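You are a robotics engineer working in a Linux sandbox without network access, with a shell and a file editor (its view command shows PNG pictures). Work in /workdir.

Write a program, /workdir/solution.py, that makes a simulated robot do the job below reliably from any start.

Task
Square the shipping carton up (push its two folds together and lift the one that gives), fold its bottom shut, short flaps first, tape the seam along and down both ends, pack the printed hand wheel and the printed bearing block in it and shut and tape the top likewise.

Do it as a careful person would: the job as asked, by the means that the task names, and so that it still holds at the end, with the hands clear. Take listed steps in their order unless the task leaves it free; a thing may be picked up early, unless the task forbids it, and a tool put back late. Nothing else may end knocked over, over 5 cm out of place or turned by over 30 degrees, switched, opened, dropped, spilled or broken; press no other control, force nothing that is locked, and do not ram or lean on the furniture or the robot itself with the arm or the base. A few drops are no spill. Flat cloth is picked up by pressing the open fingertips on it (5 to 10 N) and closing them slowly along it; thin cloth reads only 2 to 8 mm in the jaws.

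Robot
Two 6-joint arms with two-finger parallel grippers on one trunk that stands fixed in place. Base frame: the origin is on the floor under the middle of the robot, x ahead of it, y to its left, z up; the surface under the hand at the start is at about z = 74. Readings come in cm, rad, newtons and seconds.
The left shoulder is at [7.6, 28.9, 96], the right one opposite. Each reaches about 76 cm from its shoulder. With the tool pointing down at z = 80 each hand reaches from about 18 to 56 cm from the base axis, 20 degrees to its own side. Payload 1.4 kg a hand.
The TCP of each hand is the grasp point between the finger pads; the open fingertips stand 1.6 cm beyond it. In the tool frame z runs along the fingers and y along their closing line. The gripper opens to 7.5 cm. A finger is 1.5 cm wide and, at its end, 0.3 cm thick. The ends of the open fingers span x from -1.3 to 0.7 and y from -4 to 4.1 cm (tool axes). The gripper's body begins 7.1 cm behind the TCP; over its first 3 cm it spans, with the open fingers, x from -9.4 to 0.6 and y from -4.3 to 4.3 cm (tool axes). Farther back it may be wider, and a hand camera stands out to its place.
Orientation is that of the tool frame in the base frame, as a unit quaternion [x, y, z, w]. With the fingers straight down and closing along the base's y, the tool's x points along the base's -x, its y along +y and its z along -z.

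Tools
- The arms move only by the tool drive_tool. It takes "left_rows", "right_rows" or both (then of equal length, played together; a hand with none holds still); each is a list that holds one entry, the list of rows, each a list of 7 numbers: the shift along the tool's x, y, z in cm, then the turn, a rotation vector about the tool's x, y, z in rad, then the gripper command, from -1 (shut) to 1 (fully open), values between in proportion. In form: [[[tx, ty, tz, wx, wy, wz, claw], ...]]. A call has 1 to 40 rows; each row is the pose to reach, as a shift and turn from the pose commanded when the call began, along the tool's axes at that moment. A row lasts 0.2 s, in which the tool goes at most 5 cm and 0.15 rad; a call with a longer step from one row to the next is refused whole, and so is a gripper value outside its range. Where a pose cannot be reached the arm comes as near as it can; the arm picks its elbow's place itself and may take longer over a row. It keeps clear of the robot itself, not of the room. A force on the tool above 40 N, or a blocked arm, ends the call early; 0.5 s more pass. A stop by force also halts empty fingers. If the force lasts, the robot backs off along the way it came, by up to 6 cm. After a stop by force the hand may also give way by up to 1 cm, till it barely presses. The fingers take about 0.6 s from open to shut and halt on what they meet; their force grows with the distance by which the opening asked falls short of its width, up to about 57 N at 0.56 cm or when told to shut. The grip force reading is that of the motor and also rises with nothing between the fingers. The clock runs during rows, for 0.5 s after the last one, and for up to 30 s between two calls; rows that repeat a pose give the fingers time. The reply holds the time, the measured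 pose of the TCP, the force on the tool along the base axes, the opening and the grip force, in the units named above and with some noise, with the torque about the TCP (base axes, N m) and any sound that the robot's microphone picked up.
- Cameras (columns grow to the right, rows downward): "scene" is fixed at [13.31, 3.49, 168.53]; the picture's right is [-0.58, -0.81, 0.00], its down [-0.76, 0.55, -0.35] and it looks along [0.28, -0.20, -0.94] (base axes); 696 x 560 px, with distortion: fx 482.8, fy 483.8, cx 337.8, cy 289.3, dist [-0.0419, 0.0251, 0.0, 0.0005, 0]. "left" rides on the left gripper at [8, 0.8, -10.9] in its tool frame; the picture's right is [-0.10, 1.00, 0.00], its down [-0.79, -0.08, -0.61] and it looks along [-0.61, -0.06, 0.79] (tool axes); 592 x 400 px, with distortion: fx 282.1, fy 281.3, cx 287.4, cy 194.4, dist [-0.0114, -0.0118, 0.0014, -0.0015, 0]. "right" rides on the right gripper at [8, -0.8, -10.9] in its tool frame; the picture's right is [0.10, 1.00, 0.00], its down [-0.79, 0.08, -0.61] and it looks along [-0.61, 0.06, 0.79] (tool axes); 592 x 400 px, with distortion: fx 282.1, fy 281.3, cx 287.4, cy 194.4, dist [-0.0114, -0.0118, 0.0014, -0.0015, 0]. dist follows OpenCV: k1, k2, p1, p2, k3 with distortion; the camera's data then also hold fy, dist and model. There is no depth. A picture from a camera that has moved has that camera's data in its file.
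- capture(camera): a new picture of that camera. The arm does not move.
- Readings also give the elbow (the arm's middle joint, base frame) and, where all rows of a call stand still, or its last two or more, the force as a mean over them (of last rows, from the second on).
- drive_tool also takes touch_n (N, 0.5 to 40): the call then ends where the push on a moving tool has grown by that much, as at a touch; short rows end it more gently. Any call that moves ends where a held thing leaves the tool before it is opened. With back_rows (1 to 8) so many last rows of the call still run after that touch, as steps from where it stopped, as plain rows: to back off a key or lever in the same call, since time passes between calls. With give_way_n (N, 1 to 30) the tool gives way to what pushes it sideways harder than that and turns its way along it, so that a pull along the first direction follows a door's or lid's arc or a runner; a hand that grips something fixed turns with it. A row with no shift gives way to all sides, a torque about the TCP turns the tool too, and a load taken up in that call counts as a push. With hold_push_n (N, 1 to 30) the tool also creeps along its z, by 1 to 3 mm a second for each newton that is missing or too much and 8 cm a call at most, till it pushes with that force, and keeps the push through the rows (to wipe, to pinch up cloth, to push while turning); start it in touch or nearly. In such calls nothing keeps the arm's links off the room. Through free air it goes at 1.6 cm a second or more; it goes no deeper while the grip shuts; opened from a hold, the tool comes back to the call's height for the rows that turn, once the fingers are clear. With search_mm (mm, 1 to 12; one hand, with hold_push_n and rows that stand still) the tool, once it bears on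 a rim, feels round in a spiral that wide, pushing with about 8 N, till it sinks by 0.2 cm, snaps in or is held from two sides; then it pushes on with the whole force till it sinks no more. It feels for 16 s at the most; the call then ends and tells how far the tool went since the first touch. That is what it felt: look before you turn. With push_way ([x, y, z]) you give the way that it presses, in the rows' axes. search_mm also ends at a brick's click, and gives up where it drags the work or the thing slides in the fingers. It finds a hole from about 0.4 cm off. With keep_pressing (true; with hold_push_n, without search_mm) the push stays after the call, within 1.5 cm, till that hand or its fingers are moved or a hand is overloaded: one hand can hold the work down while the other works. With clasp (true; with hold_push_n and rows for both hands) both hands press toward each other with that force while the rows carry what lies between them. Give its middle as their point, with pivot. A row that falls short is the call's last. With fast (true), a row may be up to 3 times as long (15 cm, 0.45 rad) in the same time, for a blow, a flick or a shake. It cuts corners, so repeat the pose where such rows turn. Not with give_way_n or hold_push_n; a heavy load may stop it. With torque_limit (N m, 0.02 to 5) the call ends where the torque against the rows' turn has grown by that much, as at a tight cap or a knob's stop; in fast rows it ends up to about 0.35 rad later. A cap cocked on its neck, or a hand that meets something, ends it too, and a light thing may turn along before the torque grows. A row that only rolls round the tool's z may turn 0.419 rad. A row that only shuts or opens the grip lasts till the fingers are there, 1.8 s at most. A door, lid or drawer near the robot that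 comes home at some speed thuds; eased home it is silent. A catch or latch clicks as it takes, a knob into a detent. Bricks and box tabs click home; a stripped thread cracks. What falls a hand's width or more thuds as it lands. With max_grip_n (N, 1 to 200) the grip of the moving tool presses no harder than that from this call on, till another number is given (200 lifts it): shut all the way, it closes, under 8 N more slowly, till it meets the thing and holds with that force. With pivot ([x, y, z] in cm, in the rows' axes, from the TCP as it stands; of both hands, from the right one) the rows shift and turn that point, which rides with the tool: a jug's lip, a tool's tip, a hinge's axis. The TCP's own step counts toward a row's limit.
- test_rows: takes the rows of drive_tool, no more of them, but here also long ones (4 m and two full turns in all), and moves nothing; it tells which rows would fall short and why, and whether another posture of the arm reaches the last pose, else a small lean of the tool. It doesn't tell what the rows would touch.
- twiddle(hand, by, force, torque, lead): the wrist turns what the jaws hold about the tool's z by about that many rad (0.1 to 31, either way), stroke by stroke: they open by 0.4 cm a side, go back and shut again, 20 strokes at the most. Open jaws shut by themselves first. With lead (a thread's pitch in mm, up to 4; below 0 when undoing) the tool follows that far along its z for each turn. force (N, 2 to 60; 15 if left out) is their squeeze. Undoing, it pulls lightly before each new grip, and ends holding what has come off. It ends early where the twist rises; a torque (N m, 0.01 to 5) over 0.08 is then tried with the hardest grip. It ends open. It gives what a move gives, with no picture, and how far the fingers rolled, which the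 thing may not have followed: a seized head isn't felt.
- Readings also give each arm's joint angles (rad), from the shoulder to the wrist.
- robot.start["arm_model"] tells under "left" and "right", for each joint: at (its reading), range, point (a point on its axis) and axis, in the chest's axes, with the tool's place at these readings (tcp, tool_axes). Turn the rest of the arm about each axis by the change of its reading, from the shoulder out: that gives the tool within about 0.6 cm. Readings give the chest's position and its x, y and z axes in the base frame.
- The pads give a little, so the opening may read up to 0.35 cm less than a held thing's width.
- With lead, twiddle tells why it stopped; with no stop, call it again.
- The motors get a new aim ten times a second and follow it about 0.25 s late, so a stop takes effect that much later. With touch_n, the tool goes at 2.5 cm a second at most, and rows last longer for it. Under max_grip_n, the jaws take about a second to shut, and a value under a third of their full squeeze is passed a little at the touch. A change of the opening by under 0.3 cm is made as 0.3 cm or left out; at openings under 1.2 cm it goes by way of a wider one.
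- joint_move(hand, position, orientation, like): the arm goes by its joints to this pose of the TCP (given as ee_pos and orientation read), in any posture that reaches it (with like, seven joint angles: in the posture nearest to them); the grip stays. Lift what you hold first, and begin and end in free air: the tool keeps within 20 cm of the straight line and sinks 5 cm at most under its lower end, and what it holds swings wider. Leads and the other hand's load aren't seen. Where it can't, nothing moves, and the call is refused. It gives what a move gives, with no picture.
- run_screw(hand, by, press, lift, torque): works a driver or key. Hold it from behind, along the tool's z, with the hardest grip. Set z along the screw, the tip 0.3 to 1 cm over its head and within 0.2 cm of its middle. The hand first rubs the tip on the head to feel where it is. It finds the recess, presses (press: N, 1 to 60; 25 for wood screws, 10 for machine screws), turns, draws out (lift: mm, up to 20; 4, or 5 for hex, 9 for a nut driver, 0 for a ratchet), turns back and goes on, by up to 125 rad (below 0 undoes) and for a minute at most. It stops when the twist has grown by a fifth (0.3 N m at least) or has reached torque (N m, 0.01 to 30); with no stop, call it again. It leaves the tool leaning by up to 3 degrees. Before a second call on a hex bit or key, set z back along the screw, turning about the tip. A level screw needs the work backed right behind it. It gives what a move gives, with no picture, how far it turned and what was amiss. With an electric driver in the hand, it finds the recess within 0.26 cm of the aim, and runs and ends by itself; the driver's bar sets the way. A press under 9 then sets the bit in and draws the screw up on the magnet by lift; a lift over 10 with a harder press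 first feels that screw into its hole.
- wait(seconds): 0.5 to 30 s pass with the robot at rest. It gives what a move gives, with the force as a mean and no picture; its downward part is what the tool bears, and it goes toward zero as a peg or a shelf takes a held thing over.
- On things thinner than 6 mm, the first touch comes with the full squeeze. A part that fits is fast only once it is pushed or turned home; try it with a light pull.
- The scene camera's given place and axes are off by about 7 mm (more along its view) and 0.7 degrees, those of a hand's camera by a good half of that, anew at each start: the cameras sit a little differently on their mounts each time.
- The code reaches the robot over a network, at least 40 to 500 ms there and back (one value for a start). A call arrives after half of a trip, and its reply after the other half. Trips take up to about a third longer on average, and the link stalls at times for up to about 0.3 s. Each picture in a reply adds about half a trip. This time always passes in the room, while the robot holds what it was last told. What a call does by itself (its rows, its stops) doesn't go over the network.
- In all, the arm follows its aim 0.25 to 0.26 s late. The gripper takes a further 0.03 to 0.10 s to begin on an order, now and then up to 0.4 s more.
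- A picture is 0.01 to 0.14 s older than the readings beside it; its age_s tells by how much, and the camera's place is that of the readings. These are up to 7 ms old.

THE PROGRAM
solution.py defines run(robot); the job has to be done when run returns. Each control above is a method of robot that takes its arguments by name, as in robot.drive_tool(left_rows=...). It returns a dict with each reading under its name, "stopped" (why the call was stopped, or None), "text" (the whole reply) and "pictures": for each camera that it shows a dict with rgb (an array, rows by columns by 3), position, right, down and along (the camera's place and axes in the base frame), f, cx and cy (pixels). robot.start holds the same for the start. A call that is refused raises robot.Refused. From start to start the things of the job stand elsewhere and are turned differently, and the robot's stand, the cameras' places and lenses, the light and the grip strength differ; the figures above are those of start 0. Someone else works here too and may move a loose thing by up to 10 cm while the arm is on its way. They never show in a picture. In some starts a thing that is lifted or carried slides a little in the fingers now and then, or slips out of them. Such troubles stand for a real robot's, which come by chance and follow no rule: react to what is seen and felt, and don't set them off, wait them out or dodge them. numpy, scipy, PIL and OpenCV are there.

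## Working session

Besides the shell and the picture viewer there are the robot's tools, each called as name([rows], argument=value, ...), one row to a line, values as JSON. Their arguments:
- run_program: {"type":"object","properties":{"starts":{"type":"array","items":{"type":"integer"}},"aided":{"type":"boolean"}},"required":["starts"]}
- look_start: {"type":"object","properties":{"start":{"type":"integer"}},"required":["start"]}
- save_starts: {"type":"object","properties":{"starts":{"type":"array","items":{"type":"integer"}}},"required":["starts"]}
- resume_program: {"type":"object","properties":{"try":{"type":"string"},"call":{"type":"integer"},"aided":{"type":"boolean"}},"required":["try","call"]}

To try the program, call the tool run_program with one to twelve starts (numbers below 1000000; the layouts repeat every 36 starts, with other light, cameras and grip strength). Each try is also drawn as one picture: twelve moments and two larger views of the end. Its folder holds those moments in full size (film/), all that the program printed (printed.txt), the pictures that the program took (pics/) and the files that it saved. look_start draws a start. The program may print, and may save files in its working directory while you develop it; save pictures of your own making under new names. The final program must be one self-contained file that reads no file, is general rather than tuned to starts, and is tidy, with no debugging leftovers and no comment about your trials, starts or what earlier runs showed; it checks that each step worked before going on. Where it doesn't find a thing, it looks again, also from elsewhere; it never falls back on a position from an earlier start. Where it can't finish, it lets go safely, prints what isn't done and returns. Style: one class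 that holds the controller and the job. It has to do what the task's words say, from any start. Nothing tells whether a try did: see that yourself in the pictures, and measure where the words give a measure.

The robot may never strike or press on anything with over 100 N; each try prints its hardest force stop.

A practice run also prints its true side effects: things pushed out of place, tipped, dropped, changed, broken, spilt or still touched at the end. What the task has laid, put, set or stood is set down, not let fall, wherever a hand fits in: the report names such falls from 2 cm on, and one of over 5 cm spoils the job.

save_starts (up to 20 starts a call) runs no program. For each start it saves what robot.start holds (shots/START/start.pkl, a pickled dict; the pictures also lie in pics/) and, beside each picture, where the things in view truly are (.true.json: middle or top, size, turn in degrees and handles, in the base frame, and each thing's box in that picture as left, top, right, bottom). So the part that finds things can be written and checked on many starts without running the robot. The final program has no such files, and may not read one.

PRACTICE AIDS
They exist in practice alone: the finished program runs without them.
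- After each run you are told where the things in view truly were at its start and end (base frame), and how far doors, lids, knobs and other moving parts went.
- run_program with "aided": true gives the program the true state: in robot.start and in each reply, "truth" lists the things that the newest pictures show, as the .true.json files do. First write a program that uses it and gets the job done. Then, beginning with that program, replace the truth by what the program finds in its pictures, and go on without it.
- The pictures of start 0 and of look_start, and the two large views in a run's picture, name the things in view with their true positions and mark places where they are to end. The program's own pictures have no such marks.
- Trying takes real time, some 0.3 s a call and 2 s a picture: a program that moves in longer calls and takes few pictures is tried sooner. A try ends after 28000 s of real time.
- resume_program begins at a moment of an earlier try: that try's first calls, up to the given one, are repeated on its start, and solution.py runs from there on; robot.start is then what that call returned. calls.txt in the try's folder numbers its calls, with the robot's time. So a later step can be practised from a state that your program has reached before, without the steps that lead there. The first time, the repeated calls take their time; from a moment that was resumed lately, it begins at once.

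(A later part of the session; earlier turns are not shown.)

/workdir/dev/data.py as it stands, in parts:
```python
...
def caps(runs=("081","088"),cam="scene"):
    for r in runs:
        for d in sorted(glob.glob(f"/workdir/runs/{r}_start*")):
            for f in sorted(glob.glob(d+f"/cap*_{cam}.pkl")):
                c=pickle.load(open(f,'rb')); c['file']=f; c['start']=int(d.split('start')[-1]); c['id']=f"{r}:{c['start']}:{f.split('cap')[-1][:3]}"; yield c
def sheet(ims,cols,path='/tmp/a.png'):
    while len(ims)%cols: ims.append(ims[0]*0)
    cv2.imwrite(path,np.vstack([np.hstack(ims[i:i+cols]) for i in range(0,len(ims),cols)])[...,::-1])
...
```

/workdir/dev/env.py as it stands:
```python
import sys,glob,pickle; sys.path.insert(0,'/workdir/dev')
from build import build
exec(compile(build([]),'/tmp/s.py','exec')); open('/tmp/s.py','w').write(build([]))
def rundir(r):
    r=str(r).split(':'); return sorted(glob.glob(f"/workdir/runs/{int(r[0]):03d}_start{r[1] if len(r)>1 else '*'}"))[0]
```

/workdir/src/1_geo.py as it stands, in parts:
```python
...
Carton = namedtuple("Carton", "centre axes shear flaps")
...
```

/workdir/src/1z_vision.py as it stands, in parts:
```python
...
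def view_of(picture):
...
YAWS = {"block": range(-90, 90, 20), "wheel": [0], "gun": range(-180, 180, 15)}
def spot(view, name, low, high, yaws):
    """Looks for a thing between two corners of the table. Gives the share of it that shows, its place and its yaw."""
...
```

run_program(starts=[100,101,102,103,104,105,106,107,108,109,110,111], aided=true)

```text
start 100: the program ran to its end; ended at 1131 s after 445 calls; force stops 0; side effects: none; picture: runs/090_start100/film.png
truly, at the start (base frame, cm): shipping carton middle [43.6, -7.3, 74.2], turned -70.0 degrees; printed hand wheel middle [64.6, 7.9, 75.5], turned 178.0 degrees; shipping carton inside top [39.7, -8.8, 81.8], turned -70.0 degrees; printed bearing block middle [41.4, 10.1, 75.7], turned 141.0 degrees; shipping carton front bottom flap middle [35.5, -10.2, 74.2], turned to 0.0 degrees (shut 90.0, open 0.0); shipping carton left bottom flap middle [34.9, -7.3, 74.8], turned to 0.0 degrees (shut 90.0, open 0.0); shipping carton back bottom flap middle [40.5, -24.4, 75.1], turned to 0.0 degrees (shut 90.0, open 0.0); shipping carton left wall middle [42.6, -4.5, 74.8], turned to 2.0 degrees (shut 90.0, open 0.0); shipping carton back wall middle [48.7, -21.5, 75.1], turned to 178.0 degrees (shut 90.0, open 0.0); shipping carton left top flap middle [50.4, -1.7, 74.8], turned to 0.0 degrees (shut 90.0, open 0.0); shipping carton front top flap middle [51.8, -4.4, 74.2], turned to 0.0 degrees (shut 90.0, open 0.0); shipping carton back top flap middle [56.8, -18.6, 75.1], turned to 0.0 degrees (shut 90.0, open 0.0); red tape gun middle [47.0, -44.8, 76.9], turned -3.0 degrees
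truly, at the end (base frame, cm): shipping carton middle [46.6, 6.6, 79.0], turned -12.0 degrees; printed hand wheel middle [40.6, -2.8, 76.2], turned -28.0 degrees; printed bearing block middle [41.8, 3.2, 76.4], turned -6.0 degrees; red tape gun middle [47.2, -44.6, 76.9], turned -2.0 degrees; stepper driver middle [41.5, -59.0, 75.1], turned 82.0 degrees; stepper driver middle [48.9, -59.0, 75.1], turned -5.0 degrees; stepper driver middle [37.7, -64.5, 75.1], turned -90.0 degrees; stepper driver middle [45.2, -64.5, 75.1], turned -98.0 degrees; stepper driver middle [52.7, -64.5, 75.1], turned 100.0 degrees; control unit middle [48.2, -81.0, 78.6], turned -90.0 degrees; shipping carton back wall middle [43.6, -8.5, 79.0], turned to 90.5 degrees (shut 90.0, open 0.0); shipping carton back top flap middle [44.4, -4.7, 83.8], turned to 90.7 degrees (shut 90.0, open 0.0); shipping carton back bottom flap middle [44.4, -4.7, 74.2], turned to 90.0 degrees (shut 90.0, open 0.0)
truly, parts that move: shipping carton front bottom flap turns from 90 (shut) to 0 (open) degrees: 0 at the start, -0.3 to 90.7 on the way, 90 at the end; shipping carton left bottom flap turns from 90 (shut) to 0 (open) degrees: 0 at the start, -0.1 to 159.4 on the way, 89.7 at the end; shipping carton back bottom flap turns from 90 (shut) to 0 (open) degrees: 0 at the start, -6.8 to 90.8 on the way, 90 at the end; shipping carton left wall turns from 90 (shut) to 0 (open) degrees: 2 at the start, 2 to 135 on the way, 89.5 at the end; shipping carton back wall turns from 90 (shut) to 0 (open) degrees: 178 at the start, 45 to 178 on the way, 90.5 at the end; shipping carton left top flap turns from 90 (shut) to 0 (open) degrees: 0 at the start, -8 to 156.9 on the way, 97.6 at the end; shipping carton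 front top flap turns from 90 (shut) to 0 (open) degrees: 0 at the start, -0.1 to 90.8 on the way, 90.8 at the end; shipping carton back top flap turns from 90 (shut) to 0 (open) degrees: 0 at the start, -1.4 to 90.8 on the way, 90.7 at the end
END None calls 445 t 1131 err [-0.  -0.1]
Done: the carton is packed and taped.

start 101: the program ran to its end; ended at 690 s after 275 calls; force stops 0; side effects: none; picture: runs/090_start101/film.png
truly, at the start (base frame, cm): shipping carton middle [50.9, -6.0, 74.2], turned -104.0 degrees; printed hand wheel middle [31.8, 18.2, 75.5], turned -120.0 degrees; shipping carton inside top [46.8, -5.0, 81.8], turned -104.0 degrees; printed bearing block middle [42.9, 17.0, 75.7], turned 25.0 degrees; shipping carton back bottom flap middle [38.9, -18.4, 75.1], turned to 0.0 degrees (shut 90.0, open 0.0); shipping carton front bottom flap middle [42.6, -3.9, 74.2], turned to 0.0 degrees (shut 90.0, open 0.0); shipping carton left bottom flap middle [43.7, -1.1, 74.8], turned to 0.0 degrees (shut 90.0, open 0.0); shipping carton back wall middle [47.2, -20.5, 75.1], turned to 178.0 degrees (shut 90.0, open 0.0); shipping carton left wall middle [51.7, -3.1, 74.8], turned to 2.0 degrees (shut 90.0, open 0.0); shipping carton back top flap middle [55.6, -22.7, 75.1], turned to 0.0 degrees (shut 90.0, open 0.0); shipping carton front top flap middle [59.3, -8.1, 74.2], turned to 0.0 degrees (shut 90.0, open 0.0); shipping carton left top flap middle [59.6, -5.1, 74.8], turned to 0.0 degrees (shut 90.0, open 0.0); red tape gun middle [49.1, -43.0, 76.9], turned -1.0 degrees
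truly, at the end (base frame, cm): shipping carton middle [39.9, -15.5, 79.0], turned -175.0 degrees; printed hand wheel middle [43.0, -4.4, 76.5], turned -116.0 degrees; shipping carton inside top [39.2, -7.9, 74.8], turned -175.0 degrees; printed bearing block middle [44.1, -10.3, 76.7], turned 11.0 degrees; red tape gun middle [39.0, -38.2, 76.9], turned 41.0 degrees; stepper driver middle [41.5, -59.0, 75.1], turned 82.0 degrees; stepper driver middle [37.7, -64.5, 75.1], turned -90.0 degrees; stepper driver middle [48.9, -59.0, 75.1], turned -5.0 degrees; stepper driver middle [45.2, -64.5, 75.1], turned -98.0 degrees; shipping carton front top flap middle [39.9, -15.5, 87.6], turned to 0.1 degrees (shut 90.0, open 0.0); stepper driver middle [52.7, -64.5, 75.1], turned 100.0 degrees; shipping carton back top flap middle [38.5, -0.3, 87.6], turned to 1.0 degrees (shut 90.0, open 0.0); shipping carton right top flap middle [28.5, -8.9, 87.2], turned to -1.0 degrees (shut 90.0, open 0.0); fan mount middle [34.2, -81.0, 74.7], turned -90.0 degrees; shipping carton back wall middle [38.5, -0.2, 79.0], turned to 90.3 degrees (shut 90.0, open 0.0); control unit middle [48.2, -81.0, 78.6], turned -90.0 degrees
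truly, parts that move: shipping carton back bottom flap turns from 90 (shut) to 0 (open) degrees: 0 at the start, -6.6 to 90.7 on the way, 90.6 at the end; shipping carton front bottom flap turns from 90 (shut) to 0 (open) degrees: 0 at the start, -0.4 to 90.6 on the way, 90.4 at the end; shipping carton left bottom flap turns from 90 (shut) to 0 (open) degrees: 0 at the start, -0.3 to 158.6 on the way, 92.3 at the end; shipping carton back wall turns from 90 (shut) to 0 (open) degrees: 178 at the start, 45 to 178 on the way, 90.3 at the end; shipping carton left wall turns from 90 (shut) to 0 (open) degrees: 2 at the start, 2 to 135 on the way, 89.7 at the end; shipping carton back top flap turns from 90 (shut) to 0 (open) degrees: 0 at the start, -0.3 to 3 on the way, 1 at the end; shipping carton front top flap turns from 90 (shut) to 0 (open) degrees: 0 at the start, -0.3 to 12.1 on the way, 0.1 at the end; shipping carton left top flap turns from 90 (shut) to 0 (open) degrees: 0 at the start, -8.6 to 8.3 on the way, -1.4 at the end
T13 pack the wheel @265: the wheel is not to be seen pack
T13 pack the wheel @268: the wheel is not to be seen 
T13 pack the wheel @271: the wheel is not to be seen 
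T13 pack the wheel @274: the wheel is not to be seen 
Not done: could not pack the wheel nor do what comes after it. Last trouble: the wheel is not to be seen

start 102: the program ran to its end; ended at 1095 s after 411 calls; force stops 0; side effects: none; picture: runs/090_start102/film.png
truly, at the start (base frame, cm): shipping carton middle [51.6, -14.7, 74.2], turned -103.0 degrees; printed hand wheel middle [47.4, 14.2, 75.5], turned 123.0 degrees; shipping carton inside top [47.5, -13.8, 81.8], turned -103.0 degrees; printed bearing block middle [41.1, 2.9, 75.7], turned 163.0 degrees; shipping carton back bottom flap middle [39.8, -27.4, 75.1], turned to 0.0 degrees (shut 90.0, open 0.0); shipping carton front bottom flap middle [43.2, -12.8, 74.2], turned to 0.0 degrees (shut 90.0, open 0.0); shipping carton back wall middle [48.2, -29.3, 75.1], turned to 178.0 degrees (shut 90.0, open 0.0); shipping carton left bottom flap middle [44.2, -9.9, 74.8], turned to 0.0 degrees (shut 90.0, open 0.0); shipping carton left wall middle [52.2, -11.8, 74.8], turned to 2.0 degrees (shut 90.0, open 0.0); shipping carton back top flap middle [56.6, -31.3, 75.1], turned to 0.0 degrees (shut 90.0, open 0.0); shipping carton front top flap middle [60.0, -16.6, 74.2], turned to 0.0 degrees (shut 90.0, open 0.0); shipping carton left top flap middle [60.3, -13.6, 74.8], turned to 0.0 degrees (shut 90.0, open 0.0)
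truly, at the end (base frame, cm): shipping carton middle [49.6, 9.2, 79.0], turned -13.0 degrees; printed hand wheel middle [43.7, -1.1, 76.2], turned -78.0 degrees; shipping carton inside top [47.9, 1.7, 74.8], turned -13.0 degrees; printed bearing block middle [45.2, 5.0, 76.4], turned -11.0 degrees; red tape gun middle [61.1, -50.8, 76.9], turned -3.0 degrees; stepper driver middle [53.9, -64.0, 75.1], turned -5.0 degrees; stepper driver middle [46.5, -64.0, 75.1], turned 82.0 degrees; stepper driver middle [50.2, -69.5, 75.1], turned -98.0 degrees; stepper driver middle [57.7, -69.5, 75.1], turned 100.0 degrees; stepper driver middle [42.7, -69.5, 75.1], turned -90.0 degrees; control unit middle [53.2, -86.0, 78.6], turned -90.0 degrees; control board leaflet middle [78.6, -86.0, 87.3], turned -90.0 degrees
truly, parts that move: shipping carton back bottom flap turns from 90 (shut) to 0 (open) degrees: 0 at the start, -5.3 to 90.6 on the way, 90 at the end; shipping carton front bottom flap turns from 90 (shut) to 0 (open) degrees: 0 at the start, 0 to 90.6 on the way, 90 at the end; shipping carton back wall turns from 90 (shut) to 0 (open) degrees: 178 at the start, 45 to 178 on the way, 90.4 at the end; shipping carton left bottom flap turns from 90 (shut) to 0 (open) degrees: 0 at the start, -1.2 to 156.3 on the way, 89.7 at the end; shipping carton left wall turns from 90 (shut) to 0 (open) degrees: 2 at the start, 2 to 135 on the way, 89.6 at the end; shipping carton back top flap turns from 90 (shut) to 0 (open) degrees: 0 at the start, -1 to 90.6 on the way, 90.5 at the end; shipping carton front top flap turns from 90 (shut) to 0 (open) degrees: 0 at the start, -1.3 to 90.7 on the way, 90.6 at the end; shipping carton left top flap turns from 90 (shut) to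 0 (open) degrees: 0 at the start, -5.2 to 155.3 on the way, 95.3 at the end
END None calls 411 t 1094 err [0.1 0.1]
Done: the carton is packed and taped.

start 103: the program ran to its end; ended at 1247 s after 430 calls; force stops 1, the hardest at 40 N; side effects: none; picture: runs/090_start103/film.png
truly, at the start (base frame, cm): shipping carton middle [40.9, -7.0, 74.2], turned -98.0 degrees; printed hand wheel middle [30.1, 15.7, 75.5], turned 6.0 degrees; shipping carton inside top [36.7, -6.4, 81.8], turned -98.0 degrees; printed bearing block middle [48.1, 8.0, 75.7], turned 161.0 degrees; shipping carton back bottom flap middle [30.3, -20.7, 75.1], turned to 0.0 degrees (shut 90.0, open 0.0); shipping carton front bottom flap middle [32.3, -5.8, 74.2], turned to 0.0 degrees (shut 90.0, open 0.0); shipping carton left bottom flap middle [33.1, -2.9, 74.8], turned to 0.0 degrees (shut 90.0, open 0.0); shipping carton back wall middle [38.9, -21.8, 75.1], turned to 178.0 degrees (shut 90.0, open 0.0); shipping carton left wall middle [41.3, -4.0, 74.8], turned to 2.0 degrees (shut 90.0, open 0.0); shipping carton back top flap middle [47.5, -23.0, 75.1], turned to 0.0 degrees (shut 90.0, open 0.0); shipping carton front top flap middle [49.5, -8.1, 74.2], turned to 0.0 degrees (shut 90.0, open 0.0); shipping carton left top flap middle [49.5, -5.1, 74.8], turned to 0.0 degrees (shut 90.0, open 0.0); red tape gun middle [41.6, -44.1, 76.9], turned 10.0 degrees; carton leaflet middle [71.6, -15.0, 87.3], turned -90.0 degrees
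truly, at the end (base frame, cm): shipping carton middle [45.4, 6.0, 79.0], turned -14.0 degrees; printed bearing block middle [40.2, 2.2, 76.4], turned -11.0 degrees; red tape gun middle [42.3, -43.7, 76.9], turned 9.0 degrees; stepper driver middle [36.5, -59.0, 75.1], turned 82.0 degrees; stepper driver middle [43.9, -59.0, 75.1], turned -5.0 degrees; stepper driver middle [32.7, -64.5, 75.1], turned -90.0 degrees; stepper driver middle [40.2, -64.5, 75.1], turned -98.0 degrees; stepper driver middle [47.7, -64.5, 75.1], turned 100.0 degrees; control unit middle [43.2, -81.0, 78.6], turned -90.0 degrees; fan mount middle [29.2, -81.0, 74.7], turned -90.0 degrees; shipping carton back wall middle [41.6, -8.9, 79.0], turned to 90.0 degrees (shut 90.0, open 0.0); shipping carton back top flap middle [42.5, -5.2, 83.8], turned to 90.7 degrees (shut 90.0, open 0.0); shipping carton back bottom flap middle [42.5, -5.2, 74.2], turned to 90.0 degrees (shut 90.0, open 0.0)
truly, parts that move: shipping carton back bottom flap turns from 90 (shut) to 0 (open) degrees: 0 at the start, -7.1 to 90.7 on the way, 90 at the end; shipping carton front bottom flap turns from 90 (shut) to 0 (open) degrees: 0 at the start, -1 to 90.7 on the way, 90 at the end; shipping carton left bottom flap turns from 90 (shut) to 0 (open) degrees: 0 at the start, 0 to 159.3 on the way, 89.7 at the end; shipping carton back wall turns from 90 (shut) to 0 (open) degrees: 178 at the start, 45 to 178 on the way, 90 at the end; shipping carton left wall turns from 90 (shut) to 0 (open) degrees: 2 at the start, 2 to 135 on the way, 90 at the end; shipping carton back top flap turns from 90 (shut) to 0 (open) degrees: 0 at the start, -2.2 to 90.9 on the way, 90.7 at the end; shipping carton front top flap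 turns from 90 (shut) to 0 (open) degrees: 0 at the start, -1.1 to 90.9 on the way, 90.9 at the end; shipping carton left top flap turns from 90 (shut) to 0 (open) degrees: 0 at the start, -8.1 to 157.3 on the way, 98.8 at the end
T9 tape the bottom @142: stopped in row 7 (right hand): the force on the tool passed its limit at 40 tape>take_gun
END None calls 430 t 1246 err [0.1 0.2]
Done: the carton is packed and taped.

start 104: the program ran to its end; ended at 1183 s after 458 calls; force stops 0; side effects: none; picture: runs/090_start104/film.png
truly, at the start (base frame, cm): printed hand wheel middle [37.0, 5.3, 75.5], turned -48.0 degrees; shipping carton inside top [46.3, -11.1, 81.8], turned -97.0 degrees; printed bearing block middle [57.7, 7.7, 75.7], turned -157.0 degrees; shipping carton back bottom flap middle [40.0, -25.4, 75.1], turned to 0.0 degrees (shut 90.0, open 0.0); shipping carton left bottom flap middle [42.7, -7.6, 74.8], turned to 0.0 degrees (shut 90.0, open 0.0); shipping carton front bottom flap middle [41.9, -10.5, 74.2], turned to 0.0 degrees (shut 90.0, open 0.0); shipping carton back wall middle [48.6, -26.5, 75.1], turned to 178.0 degrees (shut 90.0, open 0.0); shipping carton left wall middle [50.9, -8.6, 74.8], turned to 2.0 degrees (shut 90.0, open 0.0); shipping carton back top flap middle [57.1, -27.6, 75.1], turned to 0.0 degrees (shut 90.0, open 0.0); shipping carton left top flap middle [59.0, -9.7, 74.8], turned to 0.0 degrees (shut 90.0, open 0.0); shipping carton front top flap middle [59.0, -12.7, 74.2], turned to 0.0 degrees (shut 90.0, open 0.0)
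truly, at the end (base frame, cm): shipping carton middle [47.2, 7.3, 79.0], turned -11.0 degrees; printed hand wheel middle [41.0, -2.7, 76.2], turned 72.0 degrees; printed bearing block middle [41.7, 3.3, 76.4], turned -9.0 degrees; red tape gun middle [45.8, -51.5, 76.9], turned -12.0 degrees; stepper driver middle [41.5, -64.0, 75.1], turned 82.0 degrees; stepper driver middle [48.9, -64.0, 75.1], turned -5.0 degrees; stepper driver middle [37.7, -69.5, 75.1], turned -90.0 degrees; stepper driver middle [45.2, -69.5, 75.1], turned -98.0 degrees; stepper driver middle [52.7, -69.5, 75.1], turned 100.0 degrees; fan mount middle [34.2, -86.0, 74.7], turned -90.0 degrees; control unit middle [48.2, -86.0, 78.6], turned -90.0 degrees; shipping carton back wall middle [44.3, -7.8, 79.0], turned to 90.0 degrees (shut 90.0, open 0.0)
truly, parts that move: shipping carton back bottom flap turns from 90 (shut) to 0 (open) degrees: 0 at the start, -7.5 to 90.9 on the way, 90 at the end; shipping carton left bottom flap turns from 90 (shut) to 0 (open) degrees: 0 at the start, -0.3 to 158.5 on the way, 89.7 at the end; shipping carton front bottom flap turns from 90 (shut) to 0 (open) degrees: 0 at the start, -0.9 to 90.8 on the way, 90 at the end; shipping carton back wall turns from 90 (shut) to 0 (open) degrees: 178 at the start, 45 to 178 on the way, 90 at the end; shipping carton left wall turns from 90 (shut) to 0 (open) degrees: 2 at the start, 2 to 135 on the way, 90 at the end; shipping carton back top flap turns from 90 (shut) to 0 (open) degrees: 0 at the start, -1.5 to 90.8 on the way, 90.6 at the end; shipping carton left top flap turns from 90 (shut) to 0 (open) degrees: 0 at the start, -8.4 to 134.9 on the way, 96.3 at the end; shipping carton front top flap turns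 from 90 (shut) to 0 (open) degrees: 0 at the start, -0.9 to 90.9 on the way, 90.8 at the end
T1 open the flat carton @13: the block was moved open_up>make_room>clear_away>store>pick>see_close
END None calls 458 t 1183 err [-0.3 -0.1]
Done: the carton is packed and taped.

start 105: the program ran to its end; ended at 36 s after 17 calls; force stops 0; side effects: none; picture: runs/090_start105/film.png
truly, at the start (base frame, cm): shipping carton middle [35.1, 2.4, 74.2], turned -77.0 degrees; printed hand wheel middle [36.1, 21.6, 75.5], turned 172.0 degrees; shipping carton inside top [31.0, 1.4, 81.8], turned -77.0 degrees; printed bearing block middle [46.0, 24.4, 75.7], turned 140.0 degrees; shipping carton left bottom flap middle [26.4, 3.4, 74.8], turned to 0.0 degrees (shut 90.0, open 0.0); shipping carton front bottom flap middle [26.7, 0.4, 74.2], turned to 0.0 degrees (shut 90.0, open 0.0); shipping carton left wall middle [34.5, 5.3, 74.8], turned to 2.0 degrees (shut 90.0, open 0.0); shipping carton back bottom flap middle [30.1, -14.2, 75.1], turned to 0.0 degrees (shut 90.0, open 0.0); shipping carton back wall middle [38.5, -12.2, 75.1], turned to 178.0 degrees (shut 90.0, open 0.0); shipping carton left top flap middle [42.5, 7.2, 74.8], turned to 0.0 degrees (shut 90.0, open 0.0); shipping carton front top flap middle [43.5, 4.3, 74.2], turned to 0.0 degrees (shut 90.0, open 0.0); shipping carton back top flap middle [46.9, -10.3, 75.1], turned to 0.0 degrees (shut 90.0, open 0.0); carton leaflet middle [65.8, 1.4, 87.3], turned -100.0 degrees
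truly, at the end (base frame, cm): shipping carton middle [35.1, 2.4, 74.2], turned -77.0 degrees; printed hand wheel middle [36.1, 21.6, 75.5], turned 172.0 degrees; shipping carton inside top [31.0, 1.4, 81.8], turned -77.0 degrees; printed bearing block middle [46.0, 24.4, 75.7], turned 140.0 degrees; stepper driver middle [36.5, -54.0, 75.1], turned 82.0 degrees; red tape gun middle [38.7, -41.5, 76.9], turned 9.0 degrees; stepper driver middle [32.7, -59.5, 75.1], turned -90.0 degrees; stepper driver middle [43.9, -54.0, 75.1], turned -5.0 degrees; stepper driver middle [40.2, -59.5, 75.1], turned -98.0 degrees; shipping carton left top flap middle [42.5, 7.2, 74.8], turned to 0.0 degrees (shut 90.0, open 0.0); shipping carton left wall middle [34.5, 5.3, 74.8], turned to 2.0 degrees (shut 90.0, open 0.0); stepper driver middle [47.7, -59.5, 75.1], turned 100.0 degrees; shipping carton front top flap middle [43.5, 4.3, 74.2], turned to 0.0 degrees (shut 90.0, open 0.0); shipping carton left bottom flap middle [26.4, 3.4, 74.8], turned to 0.0 degrees (shut 90.0, open 0.0); fan mount middle [29.2, -76.0, 74.7], turned -90.0 degrees; control unit middle [43.2, -76.0, 78.6], turned -90.0 degrees
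truly, parts that move: shipping carton left bottom flap turns from 90 (shut) to 0 (open) degrees: 0 at the start, 0 to 0 on the way, 0 at the end; shipping carton front bottom flap turns from 90 (shut) to 0 (open) degrees: 0 at the start, 0 to 0 on the way, 0 at the end; shipping carton left wall turns from 90 (shut) to 0 (open) degrees: 2 at the start, 2 to 2 on the way, 2 at the end; shipping carton back bottom flap turns from 90 (shut) to 0 (open) degrees: 0 at the start, 0 to 0 on the way, 0 at the end; shipping carton back wall turns from 90 (shut) to 0 (open) degrees: 178 at the start, 178 to 178 on the way, 178 at the end; shipping carton left top flap turns from 90 (shut) to 0 (open) degrees: 0 at the start, 0 to 0 on the way, 0 at the end; shipping carton front top flap turns from 90 (shut) to 0 (open) degrees: 0 at the start, 0 to 0 on the way, 0 at the end; shipping carton back top flap turns from 90 (shut) to 0 (open) degrees: 0 at the start, 0 to 0 on the way, 0 at the end
T0 find the things @11: the carton is not to be seen survey>see_carton
T1 find the things @13: the carton or the leaflet is not to be seen 
T2 find the things @15: the carton or the leaflet is not to be seen 
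Not done: could not find the things nor do what comes after it. Last trouble: the carton or the leaflet is not to be seen

start 106: the program ran to its end; ended at 1153 s after 414 calls; force stops 0; side effects: none; picture: runs/090_start106/film.png
truly, at the start (base frame, cm): shipping carton middle [48.2, -20.5, 74.2], turned -90.0 degrees; printed hand wheel middle [37.2, 2.3, 75.5], turned 176.0 degrees; shipping carton inside top [44.0, -20.5, 81.8], turned -90.0 degrees; printed bearing block middle [55.1, -5.3, 75.7], turned -33.0 degrees; shipping carton front bottom flap middle [39.6, -20.5, 74.2], turned to 0.0 degrees (shut 90.0, open 0.0); shipping carton left bottom flap middle [40.0, -17.5, 74.8], turned to 0.0 degrees (shut 90.0, open 0.0); shipping carton back bottom flap middle [39.6, -35.5, 75.1], turned to 0.0 degrees (shut 90.0, open 0.0); shipping carton left wall middle [48.2, -17.5, 74.8], turned to 2.0 degrees (shut 90.0, open 0.0); shipping carton back wall middle [48.2, -35.5, 75.1], turned to 178.0 degrees (shut 90.0, open 0.0); shipping carton left top flap middle [56.4, -17.5, 74.8], turned to 0.0 degrees (shut 90.0, open 0.0); shipping carton front top flap middle [56.8, -20.5, 74.2], turned to 0.0 degrees (shut 90.0, open 0.0); shipping carton back top flap middle [56.8, -35.5, 75.1], turned to 0.0 degrees (shut 90.0, open 0.0); red tape gun middle [51.6, -59.1, 76.9], turned 10.0 degrees
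truly, at the end (base frame, cm): shipping carton middle [48.7, 5.8, 79.0], turned -17.0 degrees; printed hand wheel middle [45.9, -3.8, 75.9], turned -62.0 degrees; shipping carton inside top [46.4, -1.6, 74.8], turned -17.0 degrees; printed bearing block middle [45.1, 3.0, 76.4], turned 161.0 degrees; red tape gun middle [52.3, -58.7, 76.9], turned 13.0 degrees; stepper driver middle [46.5, -74.0, 75.1], turned 82.0 degrees; stepper driver middle [53.9, -74.0, 75.1], turned -5.0 degrees; stepper driver middle [42.7, -79.5, 75.1], turned -90.0 degrees; stepper driver middle [50.2, -79.5, 75.1], turned -98.0 degrees; stepper driver middle [57.7, -79.5, 75.1], turned 100.0 degrees; control unit middle [53.2, -96.0, 78.6], turned -90.0 degrees; fan mount middle [39.2, -96.0, 74.7], turned -90.0 degrees
truly, parts that move: shipping carton front bottom flap turns from 90 (shut) to 0 (open) degrees: 0 at the start, -3.7 to 90.8 on the way, 90 at the end; shipping carton left bottom flap turns from 90 (shut) to 0 (open) degrees: 0 at the start, 0 to 161 on the way, 89.7 at the end; shipping carton back bottom flap turns from 90 (shut) to 0 (open) degrees: 0 at the start, -8.5 to 90.4 on the way, 90 at the end; shipping carton left wall turns from 90 (shut) to 0 (open) degrees: 2 at the start, 2 to 135 on the way, 89.5 at the end; shipping carton back wall turns from 90 (shut) to 0 (open) degrees: 178 at the start, 45 to 178 on the way, 90.5 at the end; shipping carton left top flap turns from 90 (shut) to 0 (open) degrees: 0 at the start, -8.4 to 158.2 on the way, 96.9 at the end; shipping carton front top flap turns from 90 (shut) to 0 (open) degrees: 0 at the start, -0.9 to 90.7 on the way, 90.5 at the end; shipping carton back top flap turns from 90 (shut) to 0 (open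) degrees: 0 at the start, -3.7 to 90.9 on the way, 90.8 at the end
END None calls 414 t 1152 err [-0.6  0.1]
Done: the carton is packed and taped.

start 107: the program ran to its end; ended at 413 s after 132 calls; force stops 0; side effects: none; picture: runs/090_start107/film.png
truly, at the start (base frame, cm): shipping carton middle [43.7, -18.2, 74.2], turned -65.0 degrees; printed hand wheel middle [49.7, 3.3, 75.5], turned 33.0 degrees; shipping carton inside top [39.9, -20.0, 81.8], turned -65.0 degrees; printed bearing block middle [42.8, 2.0, 75.7], turned 86.0 degrees; shipping carton front bottom flap middle [35.9, -21.9, 74.2], turned to 0.0 degrees (shut 90.0, open 0.0); shipping carton back bottom flap middle [42.2, -35.5, 75.1], turned to 0.0 degrees (shut 90.0, open 0.0); shipping carton left bottom flap middle [34.9, -19.0, 74.8], turned to 0.0 degrees (shut 90.0, open 0.0); shipping carton back wall middle [50.0, -31.8, 75.1], turned to 178.0 degrees (shut 90.0, open 0.0); shipping carton left wall middle [42.4, -15.5, 74.8], turned to 2.0 degrees (shut 90.0, open 0.0); shipping carton left top flap middle [49.9, -12.0, 74.8], turned to 0.0 degrees (shut 90.0, open 0.0); shipping carton front top flap middle [51.5, -14.6, 74.2], turned to 0.0 degrees (shut 90.0, open 0.0); shipping carton back top flap middle [57.9, -28.1, 75.1], turned to 0.0 degrees (shut 90.0, open 0.0); red tape gun middle [60.6, -54.8, 76.9], turned 3.0 degrees
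truly, at the end (base frame, cm): shipping carton middle [41.0, -15.7, 86.4], turned -67.0 degrees; printed hand wheel middle [53.7, 8.8, 75.5], turned 9.0 degrees; shipping carton inside top [48.1, -12.8, 90.6], turned -67.0 degrees; printed bearing block middle [42.2, 11.6, 75.7], turned 155.0 degrees; shipping carton front bottom flap middle [40.9, -15.7, 95.0], turned to -0.3 degrees (shut 90.0, open 0.0); shipping carton right bottom flap middle [52.1, -22.6, 94.6], turned to 1.0 degrees (shut 90.0, open 0.0); shipping carton right wall middle [52.2, -22.6, 86.4], turned to 90.0 degrees (shut 90.0, open 0.0); shipping carton front top flap middle [41.0, -15.7, 77.8], turned to 1.1 degrees (shut 90.0, open 0.0); shipping carton left wall middle [44.0, -2.9, 86.4], turned to 90.0 degrees (shut 90.0, open 0.0); shipping carton right top flap middle [52.1, -22.6, 78.2], turned to 0.1 degrees (shut 90.0, open 0.0); shipping carton back bottom flap middle [54.9, -9.9, 95.0], turned to 3.8 degrees (shut 90.0, open 0.0); shipping carton left top flap middle [44.0, -2.8, 78.2], turned to -0.9 degrees (shut 90.0, open 0.0); shipping carton left bottom flap middle [44.0, -2.9, 94.6], turned to 1.0 degrees (shut 90.0, open 0.0); shipping carton back wall middle [55.2, -9.8, 86.4], turned to 90.0 degrees (shut 90.0, open 0.0); shipping carton back top flap middle [55.1, -9.8, 77.8], turned to 1.0 degrees (shut 90.0, open 0.0); red tape gun middle [60.6, -54.8, 76.9], turned 3.0 degrees
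truly, parts that move: shipping carton front bottom flap turns from 90 (shut) to 0 (open) degrees: 0 at the start, -0.4 to 0.1 on the way, -0.3 at the end; shipping carton back bottom flap turns from 90 (shut) to 0 (open) degrees: 0 at the start, -6.7 to 18.5 on the way, 3.8 at the end; shipping carton left bottom flap turns from 90 (shut) to 0 (open) degrees: 0 at the start, -1.3 to 2.7 on the way, 1 at the end; shipping carton back wall turns from 90 (shut) to 0 (open) degrees: 178 at the start, 45 to 178 on the way, 90 at the end; shipping carton left wall turns from 90 (shut) to 0 (open) degrees: 2 at the start, 2 to 135 on the way, 90 at the end; shipping carton left top flap turns from 90 (shut) to 0 (open) degrees: 0 at the start, -2.8 to 0 on the way, -0.9 at the end; shipping carton front top flap turns from 90 (shut) to 0 (open) degrees: 0 at the start, 0 to 12.5 on the way, 1.1 at the end; shipping carton back top flap turns from 90 (shut) to 0 (open) degrees: 0 at the start, -0.5 to 1.4 on the way, 1 at the end
T7 square the carton @127: a pose is out of reach twist
T8 square the carton @129: a pose is out of reach twist
Not done: could not square the carton nor do what comes after it. Last trouble: a pose is out of reach

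start 108: the program ran to its end; ended at 855 s after 315 calls; force stops 0; side effects: none; picture: runs/090_start108/film.png
truly, at the start (base frame, cm): shipping carton middle [37.8, -14.4, 74.2], turned -90.0 degrees; printed hand wheel middle [34.2, 3.4, 75.5], turned -122.0 degrees; shipping carton inside top [33.6, -14.3, 81.8], turned -90.0 degrees; printed bearing block middle [45.7, 2.8, 75.7], turned -108.0 degrees; shipping carton back wall middle [37.7, -29.3, 75.1], turned to 178.0 degrees (shut 90.0, open 0.0); shipping carton back bottom flap middle [29.1, -29.3, 75.1], turned to 0.0 degrees (shut 90.0, open 0.0); shipping carton right wall middle [37.7, -32.4, 74.4], turned to 2.0 degrees (shut 90.0, open 0.0); shipping carton right bottom flap middle [29.5, -32.3, 74.4], turned to -0.0 degrees (shut 90.0, open 0.0); shipping carton back top flap middle [46.4, -29.4, 75.1], turned to 0.0 degrees (shut 90.0, open 0.0); shipping carton right top flap middle [46.0, -32.4, 74.4], turned to -0.0 degrees (shut 90.0, open 0.0); shipping carton front bottom flap middle [29.2, -14.3, 74.2], turned to 0.0 degrees (shut 90.0, open 0.0); shipping carton left wall middle [37.8, -11.3, 74.8], turned to 2.0 degrees (shut 90.0, open 0.0); shipping carton left bottom flap middle [29.6, -11.3, 74.8], turned to 0.0 degrees (shut 90.0, open 0.0); shipping carton front top flap middle [46.4, -14.4, 74.2], turned to 0.0 degrees (shut 90.0, open 0.0); shipping carton left top flap middle [46.0, -11.4, 74.8], turned to 0.0 degrees (shut 90.0, open 0.0); red tape gun middle [46.5, -56.8, 76.9], turned 1.0 degrees
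truly, at the end (base frame, cm): shipping carton middle [38.3, -15.3, 79.0], turned 177.0 degrees; printed hand wheel middle [31.2, 5.8, 75.5], turned -167.0 degrees; printed bearing block middle [42.4, -11.5, 76.8], turned 175.0 degrees; shipping carton back top flap middle [39.0, 0.0, 87.6], turned to 0.2 degrees (shut 90.0, open 0.0); shipping carton back wall middle [39.0, 0.0, 79.0], turned to 91.3 degrees (shut 90.0, open 0.0); shipping carton back bottom flap middle [38.7, -3.8, 74.2], turned to 90.1 degrees (shut 90.0, open 0.0); shipping carton left top flap middle [49.4, -8.3, 87.2], turned to -0.8 degrees (shut 90.0, open 0.0); shipping carton left wall middle [49.3, -8.3, 79.0], turned to 88.7 degrees (shut 90.0, open 0.0); shipping carton left bottom flap middle [45.5, -8.1, 74.8], turned to 93.0 degrees (shut 90.0, open 0.0); shipping carton right top flap middle [27.9, -7.0, 87.2], turned to -1.5 degrees (shut 90.0, open 0.0); shipping carton right bottom flap middle [31.8, -7.1, 74.7], turned to 92.6 degrees (shut 90.0, open 0.0); shipping carton right wall middle [28.0, -7.0, 79.0], turned to 88.7 degrees (shut 90.0, open 0.0); shipping carton front bottom flap middle [38.6, -11.5, 74.2], turned to 90.5 degrees (shut 90.0, open 0.0); shipping carton front top flap middle [38.3, -15.3, 87.6], turned to 0.3 degrees (shut 90.0, open 0.0); stepper driver middle [37.7, -74.5, 75.1], turned -90.0 degrees; fan mount middle [34.2, -91.0, 74.7], turned -90.0 degrees
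truly, parts that move: shipping carton back wall turns from 90 (shut) to 0 (open) degrees: 178 at the start, 45.4 to 178 on the way, 91.3 at the end; shipping carton back bottom flap turns from 90 (shut) to 0 (open) degrees: 0 at the start, -8.2 to 90.4 on the way, 90.1 at the end; shipping carton right wall turns from 90 (shut) to 0 (open) degrees: 2 at the start, 2 to 134.6 on the way, 88.7 at the end; shipping carton right bottom flap turns from 90 (shut) to 0 (open) degrees: -0 at the start, -2.3 to 155.5 on the way, 92.6 at the end; shipping carton back top flap turns from 90 (shut) to 0 (open) degrees: 0 at the start, -0.8 to 3.6 on the way, 0.2 at the end; shipping carton right top flap turns from 90 (shut) to 0 (open) degrees: -0 at the start, -1.5 to 1.3 on the way, -1.5 at the end; shipping carton front bottom flap turns from 90 (shut) to 0 (open) degrees: 0 at the start, -3.2 to 90.7 on the way, 90.5 at the end; shipping carton left wall turns from 90 (shut) to 0 (open) degrees: 2 at the start, 2 to 134.6 on the way, 88.7 at the end
T15 pack the block @290: the block was moved pack>pick>see_close
T16 pack the block @305: the block is not to be seen pack
T16 pack the block @308: the block is not to be seen 
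T16 pack the block @311: the block is not to be seen 
T16 pack the block @314: the block is not to be seen 
Not done: could not pack the block nor do what comes after it. Last trouble: the block is not to be seen

start 109: the program ran to its end; ended at 1297 s after 428 calls; force stops 0; side effects: none; picture: runs/090_start109/film.png
truly, at the start (base frame, cm): printed hand wheel middle [37.1, 8.5, 75.5], turned 1.0 degrees; shipping carton inside top [40.6, -15.6, 81.8], turned -99.0 degrees; printed bearing block middle [39.1, 0.3, 75.7], turned 19.0 degrees; shipping carton back bottom flap middle [33.8, -29.7, 75.1], turned to 0.0 degrees (shut 90.0, open 0.0); shipping carton front bottom flap middle [36.2, -14.9, 74.2], turned to 0.0 degrees (shut 90.0, open 0.0); shipping carton back wall middle [42.4, -31.0, 75.1], turned to 178.0 degrees (shut 90.0, open 0.0); shipping carton left bottom flap middle [37.1, -12.0, 74.8], turned to 0.0 degrees (shut 90.0, open 0.0); shipping carton left wall middle [45.2, -13.3, 74.8], turned to 2.0 degrees (shut 90.0, open 0.0); shipping carton back top flap middle [50.9, -32.4, 75.1], turned to 0.0 degrees (shut 90.0, open 0.0); shipping carton front top flap middle [53.2, -17.6, 74.2], turned to 0.0 degrees (shut 90.0, open 0.0); shipping carton left top flap middle [53.3, -14.6, 74.8], turned to 0.0 degrees (shut 90.0, open 0.0); carton leaflet middle [68.3, -14.8, 87.3], turned -91.0 degrees; red tape gun middle [46.8, -55.9, 76.9], turned 6.0 degrees
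truly, at the end (base frame, cm): shipping carton middle [44.4, 0.9, 79.0], turned -20.0 degrees; printed hand wheel middle [37.5, -8.5, 76.2], turned 127.0 degrees; printed bearing block middle [38.8, -2.6, 76.4], turned 162.0 degrees; red tape gun middle [46.7, -55.4, 76.9], turned 5.0 degrees; stepper driver middle [41.5, -69.0, 75.1], turned 82.0 degrees; stepper driver middle [48.9, -69.0, 75.1], turned -5.0 degrees; stepper driver middle [37.7, -74.5, 75.1], turned -90.0 degrees; stepper driver middle [45.2, -74.5, 75.1], turned -98.0 degrees; stepper driver middle [52.7, -74.5, 75.1], turned 100.0 degrees; control unit middle [48.2, -91.0, 78.6], turned -90.0 degrees; fan mount middle [34.2, -91.0, 74.7], turned -90.0 degrees; shipping carton back wall middle [39.1, -13.6, 79.0], turned to 89.7 degrees (shut 90.0, open 0.0)
truly, parts that move: shipping carton back bottom flap turns from 90 (shut) to 0 (open) degrees: 0 at the start, -6 to 90.7 on the way, 90 at the end; shipping carton front bottom flap turns from 90 (shut) to 0 (open) degrees: 0 at the start, -1.9 to 90.7 on the way, 90 at the end; shipping carton back wall turns from 90 (shut) to 0 (open) degrees: 178 at the start, 45 to 178 on the way, 89.7 at the end; shipping carton left bottom flap turns from 90 (shut) to 0 (open) degrees: 0 at the start, 0 to 160.4 on the way, 89.7 at the end; shipping carton left wall turns from 90 (shut) to 0 (open) degrees: 2 at the start, 2 to 135 on the way, 90.3 at the end; shipping carton back top flap turns from 90 (shut) to 0 (open) degrees: 0 at the start, -2.5 to 90.9 on the way, 90.8 at the end; shipping carton front top flap turns from 90 (shut) to 0 (open) degrees: 0 at the start, -0.4 to 90.8 on the way, 90.8 at the end; shipping carton left top flap turns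 from 90 (shut) to 0 (open) degrees: 0 at the start, -6.4 to 160.1 on the way, 98.2 at the end
END None calls 428 t 1297 err [-0.4  0.5]
Done: the carton is packed and taped.

start 110: the program ran to its end; ended at 1251 s after 473 calls; force stops 0; side effects: none; picture: runs/090_start110/film.png
truly, at the start (base frame, cm): shipping carton middle [40.9, -0.9, 74.2], turned -79.0 degrees; printed hand wheel middle [60.6, 23.9, 75.5], turned 101.0 degrees; shipping carton inside top [36.7, -1.8, 81.8], turned -79.0 degrees; printed bearing block middle [36.4, 21.2, 75.7], turned 141.0 degrees; stepper driver middle [41.5, -54.0, 75.1], turned 82.0 degrees; red tape gun middle [44.3, -34.9, 76.9], turned 5.0 degrees; stepper driver middle [37.7, -59.5, 75.1], turned -90.0 degrees; stepper driver middle [48.9, -54.0, 75.1], turned -5.0 degrees; stepper driver middle [45.2, -59.5, 75.1], turned -98.0 degrees; shipping carton right bottom flap middle [36.3, -20.2, 74.4], turned to -0.0 degrees (shut 90.0, open 0.0); shipping carton back bottom flap middle [35.3, -17.3, 75.1], turned to 0.0 degrees (shut 90.0, open 0.0); stepper driver middle [52.7, -59.5, 75.1], turned 100.0 degrees; shipping carton back wall middle [43.8, -15.6, 75.1], turned to 178.0 degrees (shut 90.0, open 0.0); fan mount middle [34.2, -76.0, 74.7], turned -90.0 degrees; control unit middle [48.2, -76.0, 78.6], turned -90.0 degrees; shipping carton back top flap middle [52.3, -13.9, 75.1], turned to 0.0 degrees (shut 90.0, open 0.0)
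truly, at the end (base frame, cm): shipping carton middle [43.4, 8.0, 79.0], turned -8.0 degrees; printed hand wheel middle [37.9, -2.1, 76.2], turned -42.0 degrees; printed bearing block middle [38.6, 4.3, 76.4], turned -3.0 degrees; shipping carton front top flap middle [42.8, 4.2, 83.7], turned to 91.0 degrees (shut 90.0, open 0.0); shipping carton front bottom flap middle [42.8, 4.2, 74.2], turned to 90.0 degrees (shut 90.0, open 0.0); shipping carton right top flap middle [49.2, -0.6, 82.6], turned to 102.2 degrees (shut 90.0, open 0.0); shipping carton left top flap middle [35.5, 1.3, 82.7], turned to 101.0 degrees (shut 90.0, open 0.0); shipping carton right wall middle [52.9, -1.1, 79.0], turned to 89.7 degrees (shut 90.0, open 0.0); shipping carton back top flap middle [41.8, -3.5, 83.7], turned to 91.1 degrees (shut 90.0, open 0.0); shipping carton left bottom flap middle [35.5, 1.3, 74.5], turned to 89.7 degrees (shut 90.0, open 0.0); shipping carton left wall middle [31.8, 1.8, 79.0], turned to 89.7 degrees (shut 90.0, open 0.0); stepper driver middle [41.5, -54.0, 75.1], turned 82.0 degrees; stepper driver middle [37.7, -59.5, 75.1], turned -90.0 degrees; shipping carton back bottom flap middle [41.8, -3.5, 74.2], turned to 90.0 degrees (shut 90.0, open 0.0); shipping carton back wall middle [41.3, -7.3, 79.0], turned to 90.3 degrees (shut 90.0, open 0.0); red tape gun middle [37.2, -31.5, 76.9], turned 47.0 degrees
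truly, parts that move: shipping carton right bottom flap turns from 90 (shut) to 0 (open) degrees: -0 at the start, -6.3 to 160.2 on the way, 91.4 at the end; shipping carton back bottom flap turns from 90 (shut) to 0 (open) degrees: 0 at the start, -5.3 to 90.8 on the way, 90 at the end; shipping carton back wall turns from 90 (shut) to 0 (open) degrees: 178 at the start, 45 to 178 on the way, 90.3 at the end; shipping carton back top flap turns from 90 (shut) to 0 (open) degrees: 0 at the start, -2.3 to 91.1 on the way, 91.1 at the end; shipping carton front bottom flap turns from 90 (shut) to 0 (open) degrees: 0 at the start, -1.9 to 90.8 on the way, 90 at the end; shipping carton left wall turns from 90 (shut) to 0 (open) degrees: 2 at the start, 2 to 135 on the way, 89.7 at the end; shipping carton left bottom flap turns from 90 (shut) to 0 (open) degrees: 0 at the start, 0 to 159.4 on the way, 89.7 at the end; shipping carton front top flap turns from 90 (shut) to 0 (open) degrees: 0 at the start, -0.2 to 91 on the way, 91 at the end
T9 tape the bottom @138: the gun is gone tape>take_gun>see_close
T20 tape the top @398: a pose was out of reach tape>tape_near_end>roll>roll
T21 turn the carton for it @414: the fingers missed the flap turn
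T22 turn the carton for it @424: the fingers missed the flap turn
T23 turn the carton for it @433: the fingers missed the flap turn
T24 turn the carton for it @442: the fingers missed the flap turn
T25 turn the carton for it @451: the fingers missed the flap turn
T26 turn the carton for it @460: the fingers missed the flap turn
T27 turn the carton for it @469: the fingers missed the flap turn
Not done: could not turn the carton for its short top flaps nor do what comes after it. Last trouble: the fingers missed the flap

start 111: the program ran to its end; ended at 1136 s after 431 calls; force stops 0; side effects: none; picture: runs/090_start111/film.png
truly, at the start (base frame, cm): printed hand wheel middle [31.4, 0.3, 75.5], turned 110.0 degrees; shipping carton inside top [42.8, -19.0, 81.8], turned -101.0 degrees; printed bearing block middle [41.8, 2.6, 75.7], turned -29.0 degrees; shipping carton back bottom flap middle [35.7, -32.9, 75.1], turned to 0.0 degrees (shut 90.0, open 0.0); shipping carton front bottom flap middle [38.5, -18.2, 74.2], turned to 0.0 degrees (shut 90.0, open 0.0); shipping carton left bottom flap middle [39.4, -15.3, 74.8], turned to 0.0 degrees (shut 90.0, open 0.0); shipping carton back wall middle [44.2, -34.5, 75.1], turned to 178.0 degrees (shut 90.0, open 0.0); shipping carton left wall middle [47.5, -16.8, 74.8], turned to 2.0 degrees (shut 90.0, open 0.0); shipping carton back top flap middle [52.7, -36.1, 75.1], turned to 0.0 degrees (shut 90.0, open 0.0); shipping carton front top flap middle [55.4, -21.4, 74.2], turned to 0.0 degrees (shut 90.0, open 0.0); shipping carton left top flap middle [55.6, -18.3, 74.8], turned to 0.0 degrees (shut 90.0, open 0.0)
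truly, at the end (base frame, cm): shipping carton middle [47.4, 7.1, 79.0], turned -11.0 degrees; printed hand wheel middle [45.3, -3.1, 75.9], turned -133.0 degrees; shipping carton inside top [45.9, -0.4, 74.8], turned -11.0 degrees; printed bearing block middle [42.5, 3.6, 76.4], turned 167.0 degrees; red tape gun middle [47.7, -60.8, 76.9], turned 2.0 degrees; stepper driver middle [41.5, -74.0, 75.1], turned 82.0 degrees; stepper driver middle [48.9, -74.0, 75.1], turned -5.0 degrees; stepper driver middle [37.7, -79.5, 75.1], turned -90.0 degrees; stepper driver middle [45.2, -79.5, 75.1], turned -98.0 degrees; stepper driver middle [52.7, -79.5, 75.1], turned 100.0 degrees; control unit middle [48.2, -96.0, 78.6], turned -90.0 degrees
truly, parts that move: shipping carton back bottom flap turns from 90 (shut) to 0 (open) degrees: 0 at the start, -5.7 to 90.6 on the way, 90 at the end; shipping carton front bottom flap turns from 90 (shut) to 0 (open) degrees: 0 at the start, 0 to 90.5 on the way, 90 at the end; shipping carton left bottom flap turns from 90 (shut) to 0 (open) degrees: 0 at the start, -0.5 to 156.4 on the way, 89.7 at the end; shipping carton back wall turns from 90 (shut) to 0 (open) degrees: 178 at the start, 45 to 178 on the way, 90.2 at the end; shipping carton left wall turns from 90 (shut) to 0 (open) degrees: 2 at the start, 2 to 135 on the way, 89.8 at the end; shipping carton back top flap turns from 90 (shut) to 0 (open) degrees: 0 at the start, -1 to 90.7 on the way, 90.5 at the end; shipping carton front top flap turns from 90 (shut) to 0 (open) degrees: 0 at the start, -0.4 to 90.7 on the way, 90.7 at the end; shipping carton left top flap turns from 90 (shut) to 0 (open) degrees: 0 at the start, -5.2 to 156 on the way, 96 at the end
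END None calls 431 t 1135 err [-0.4  0.4]
Done: the carton is packed and taped.
```

```bash
cd /workdir; ls runs/090_start101/cap2[56]* runs/090_start108/cap30* ; python3 - <<'E'
exec(open('/workdir/dev/data.py').read())
ims=[]
for c in caps(("090",),"left"):
    if 'pack' in c['tag'] and c['q'] and c['read']['left'][0][2]>92 and c['read']['left'][0][2]<99:
        n='block' if 'block' in c['tag'] else 'wheel'
        v=view_of(c['pic']); C=Carton(*c['carton'])
        print(c['id'],n,spot(v,n,C.centre-12,C.centre+12,YAWS[n]))
        if c['start'] in (101,108): ims.append(c['pic']['rgb'])
for c in caps(("090",),"right"):
    if 'pack' in c['tag'] and c['q'] and c['read']['right'][0][2]>92 and c['read']['right'][0][2]<99:
        n='block' if 'block' in c['tag'] else 'wheel'
        v=view_of(c['pic']); C=Carton(*c['carton'])
        print(c['id'],'R',n,spot(v,n,C.centre-12,C.centre+12,YAWS[n]))
        if c['start'] in (101,108): ims.append(c['pic']['rgb'])
sheet([cv2.resize(i,(444,300)) for i in ims],3)
E
```

```text
runs/090_start101/cap250_left.pkl
runs/090_start101/cap252_scene.pkl
runs/090_start101/cap253_scene.pkl
runs/090_start101/cap255_left.pkl
runs/090_start101/cap263_left.pkl
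runs/090_start101/cap265_scene.pkl
runs/090_start101/cap267_scene.pkl
runs/090_start101/cap268_scene.pkl
runs/090_start108/cap303_left.pkl
runs/090_start108/cap305_scene.pkl
runs/090_start108/cap307_scene.pkl
runs/090_start108/cap308_scene.pkl
090:100:269 block (0.0, array([ 26.7, -18.9,  74. ]), np.float64(-90.0))
090:100:282 wheel (np.float64(0.0030690710626817552), array([ 44., -11.,  74.]), np.float64(0.0))
090:101:250 block (0.0, array([ 26.7, -19.8,  74. ]), np.float64(-90.0))
090:101:263 wheel (0.0, array([ 26.7, -19.7,  74. ]), np.float64(0.0))
090:102:251 block (np.float64(0.031618219245986505), array([45. , -9.5, 74. ]), np.float64(-97.74105208935096))
090:102:264 wheel (0.0, array([ 28.1, -18.5,  74. ]), np.float64(0.0))
090:103:265 block (0.0, array([ 26.2, -21. ,  74. ]), np.float64(-90.0))
090:104:281 block (np.float64(0.11037222335031385), array([ 44.8, -10.6,  74. ]), np.float64(-97.3175842620995))
090:104:294 wheel (0.0, array([ 27.5, -18.9,  74. ]), np.float64(0.0))
090:108:303 block (np.float64(0.0003591307850442502), array([ 43. , -14.3,  74. ]), np.float64(-70.01548994073042))
090:109:254 block (np.float64(0.16218649370477195), array([42.1, -9.9, 74. ]), np.float64(-98.91614479794798))
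090:109:266 wheel (np.float64(-0.030704981067298895), array([ 50.9, -13. ,  74. ]), np.float64(0.0))
090:110:257 block (np.float64(0.10521236504493614), array([ 44.7, -12.3,  74. ]), np.float64(-95.8191830854981))
090:110:270 wheel (0.0, array([ 27. , -20.3,  74. ]), np.float64(0.0))
090:103:278 R wheel (np.float64(0.9951712018466142), array([38.7, -5.5, 74. ]), np.float64(0.0))
090:106:253 R block (0.0, array([ 26.1, -22.2,  74. ]), np.float64(-90.0))
090:106:266 R wheel (np.float64(0.995501864297364), array([38.8, -7.2, 74. ]), np.float64(0.0))
090:111:259 R block (0.0, array([ 26.5, -22.1,  74. ]), np.float64(-90.0))
090:111:272 R wheel (np.float64(0.9972145170123099), array([38.1, -7.8, 74. ]), np.float64(0.0))
```

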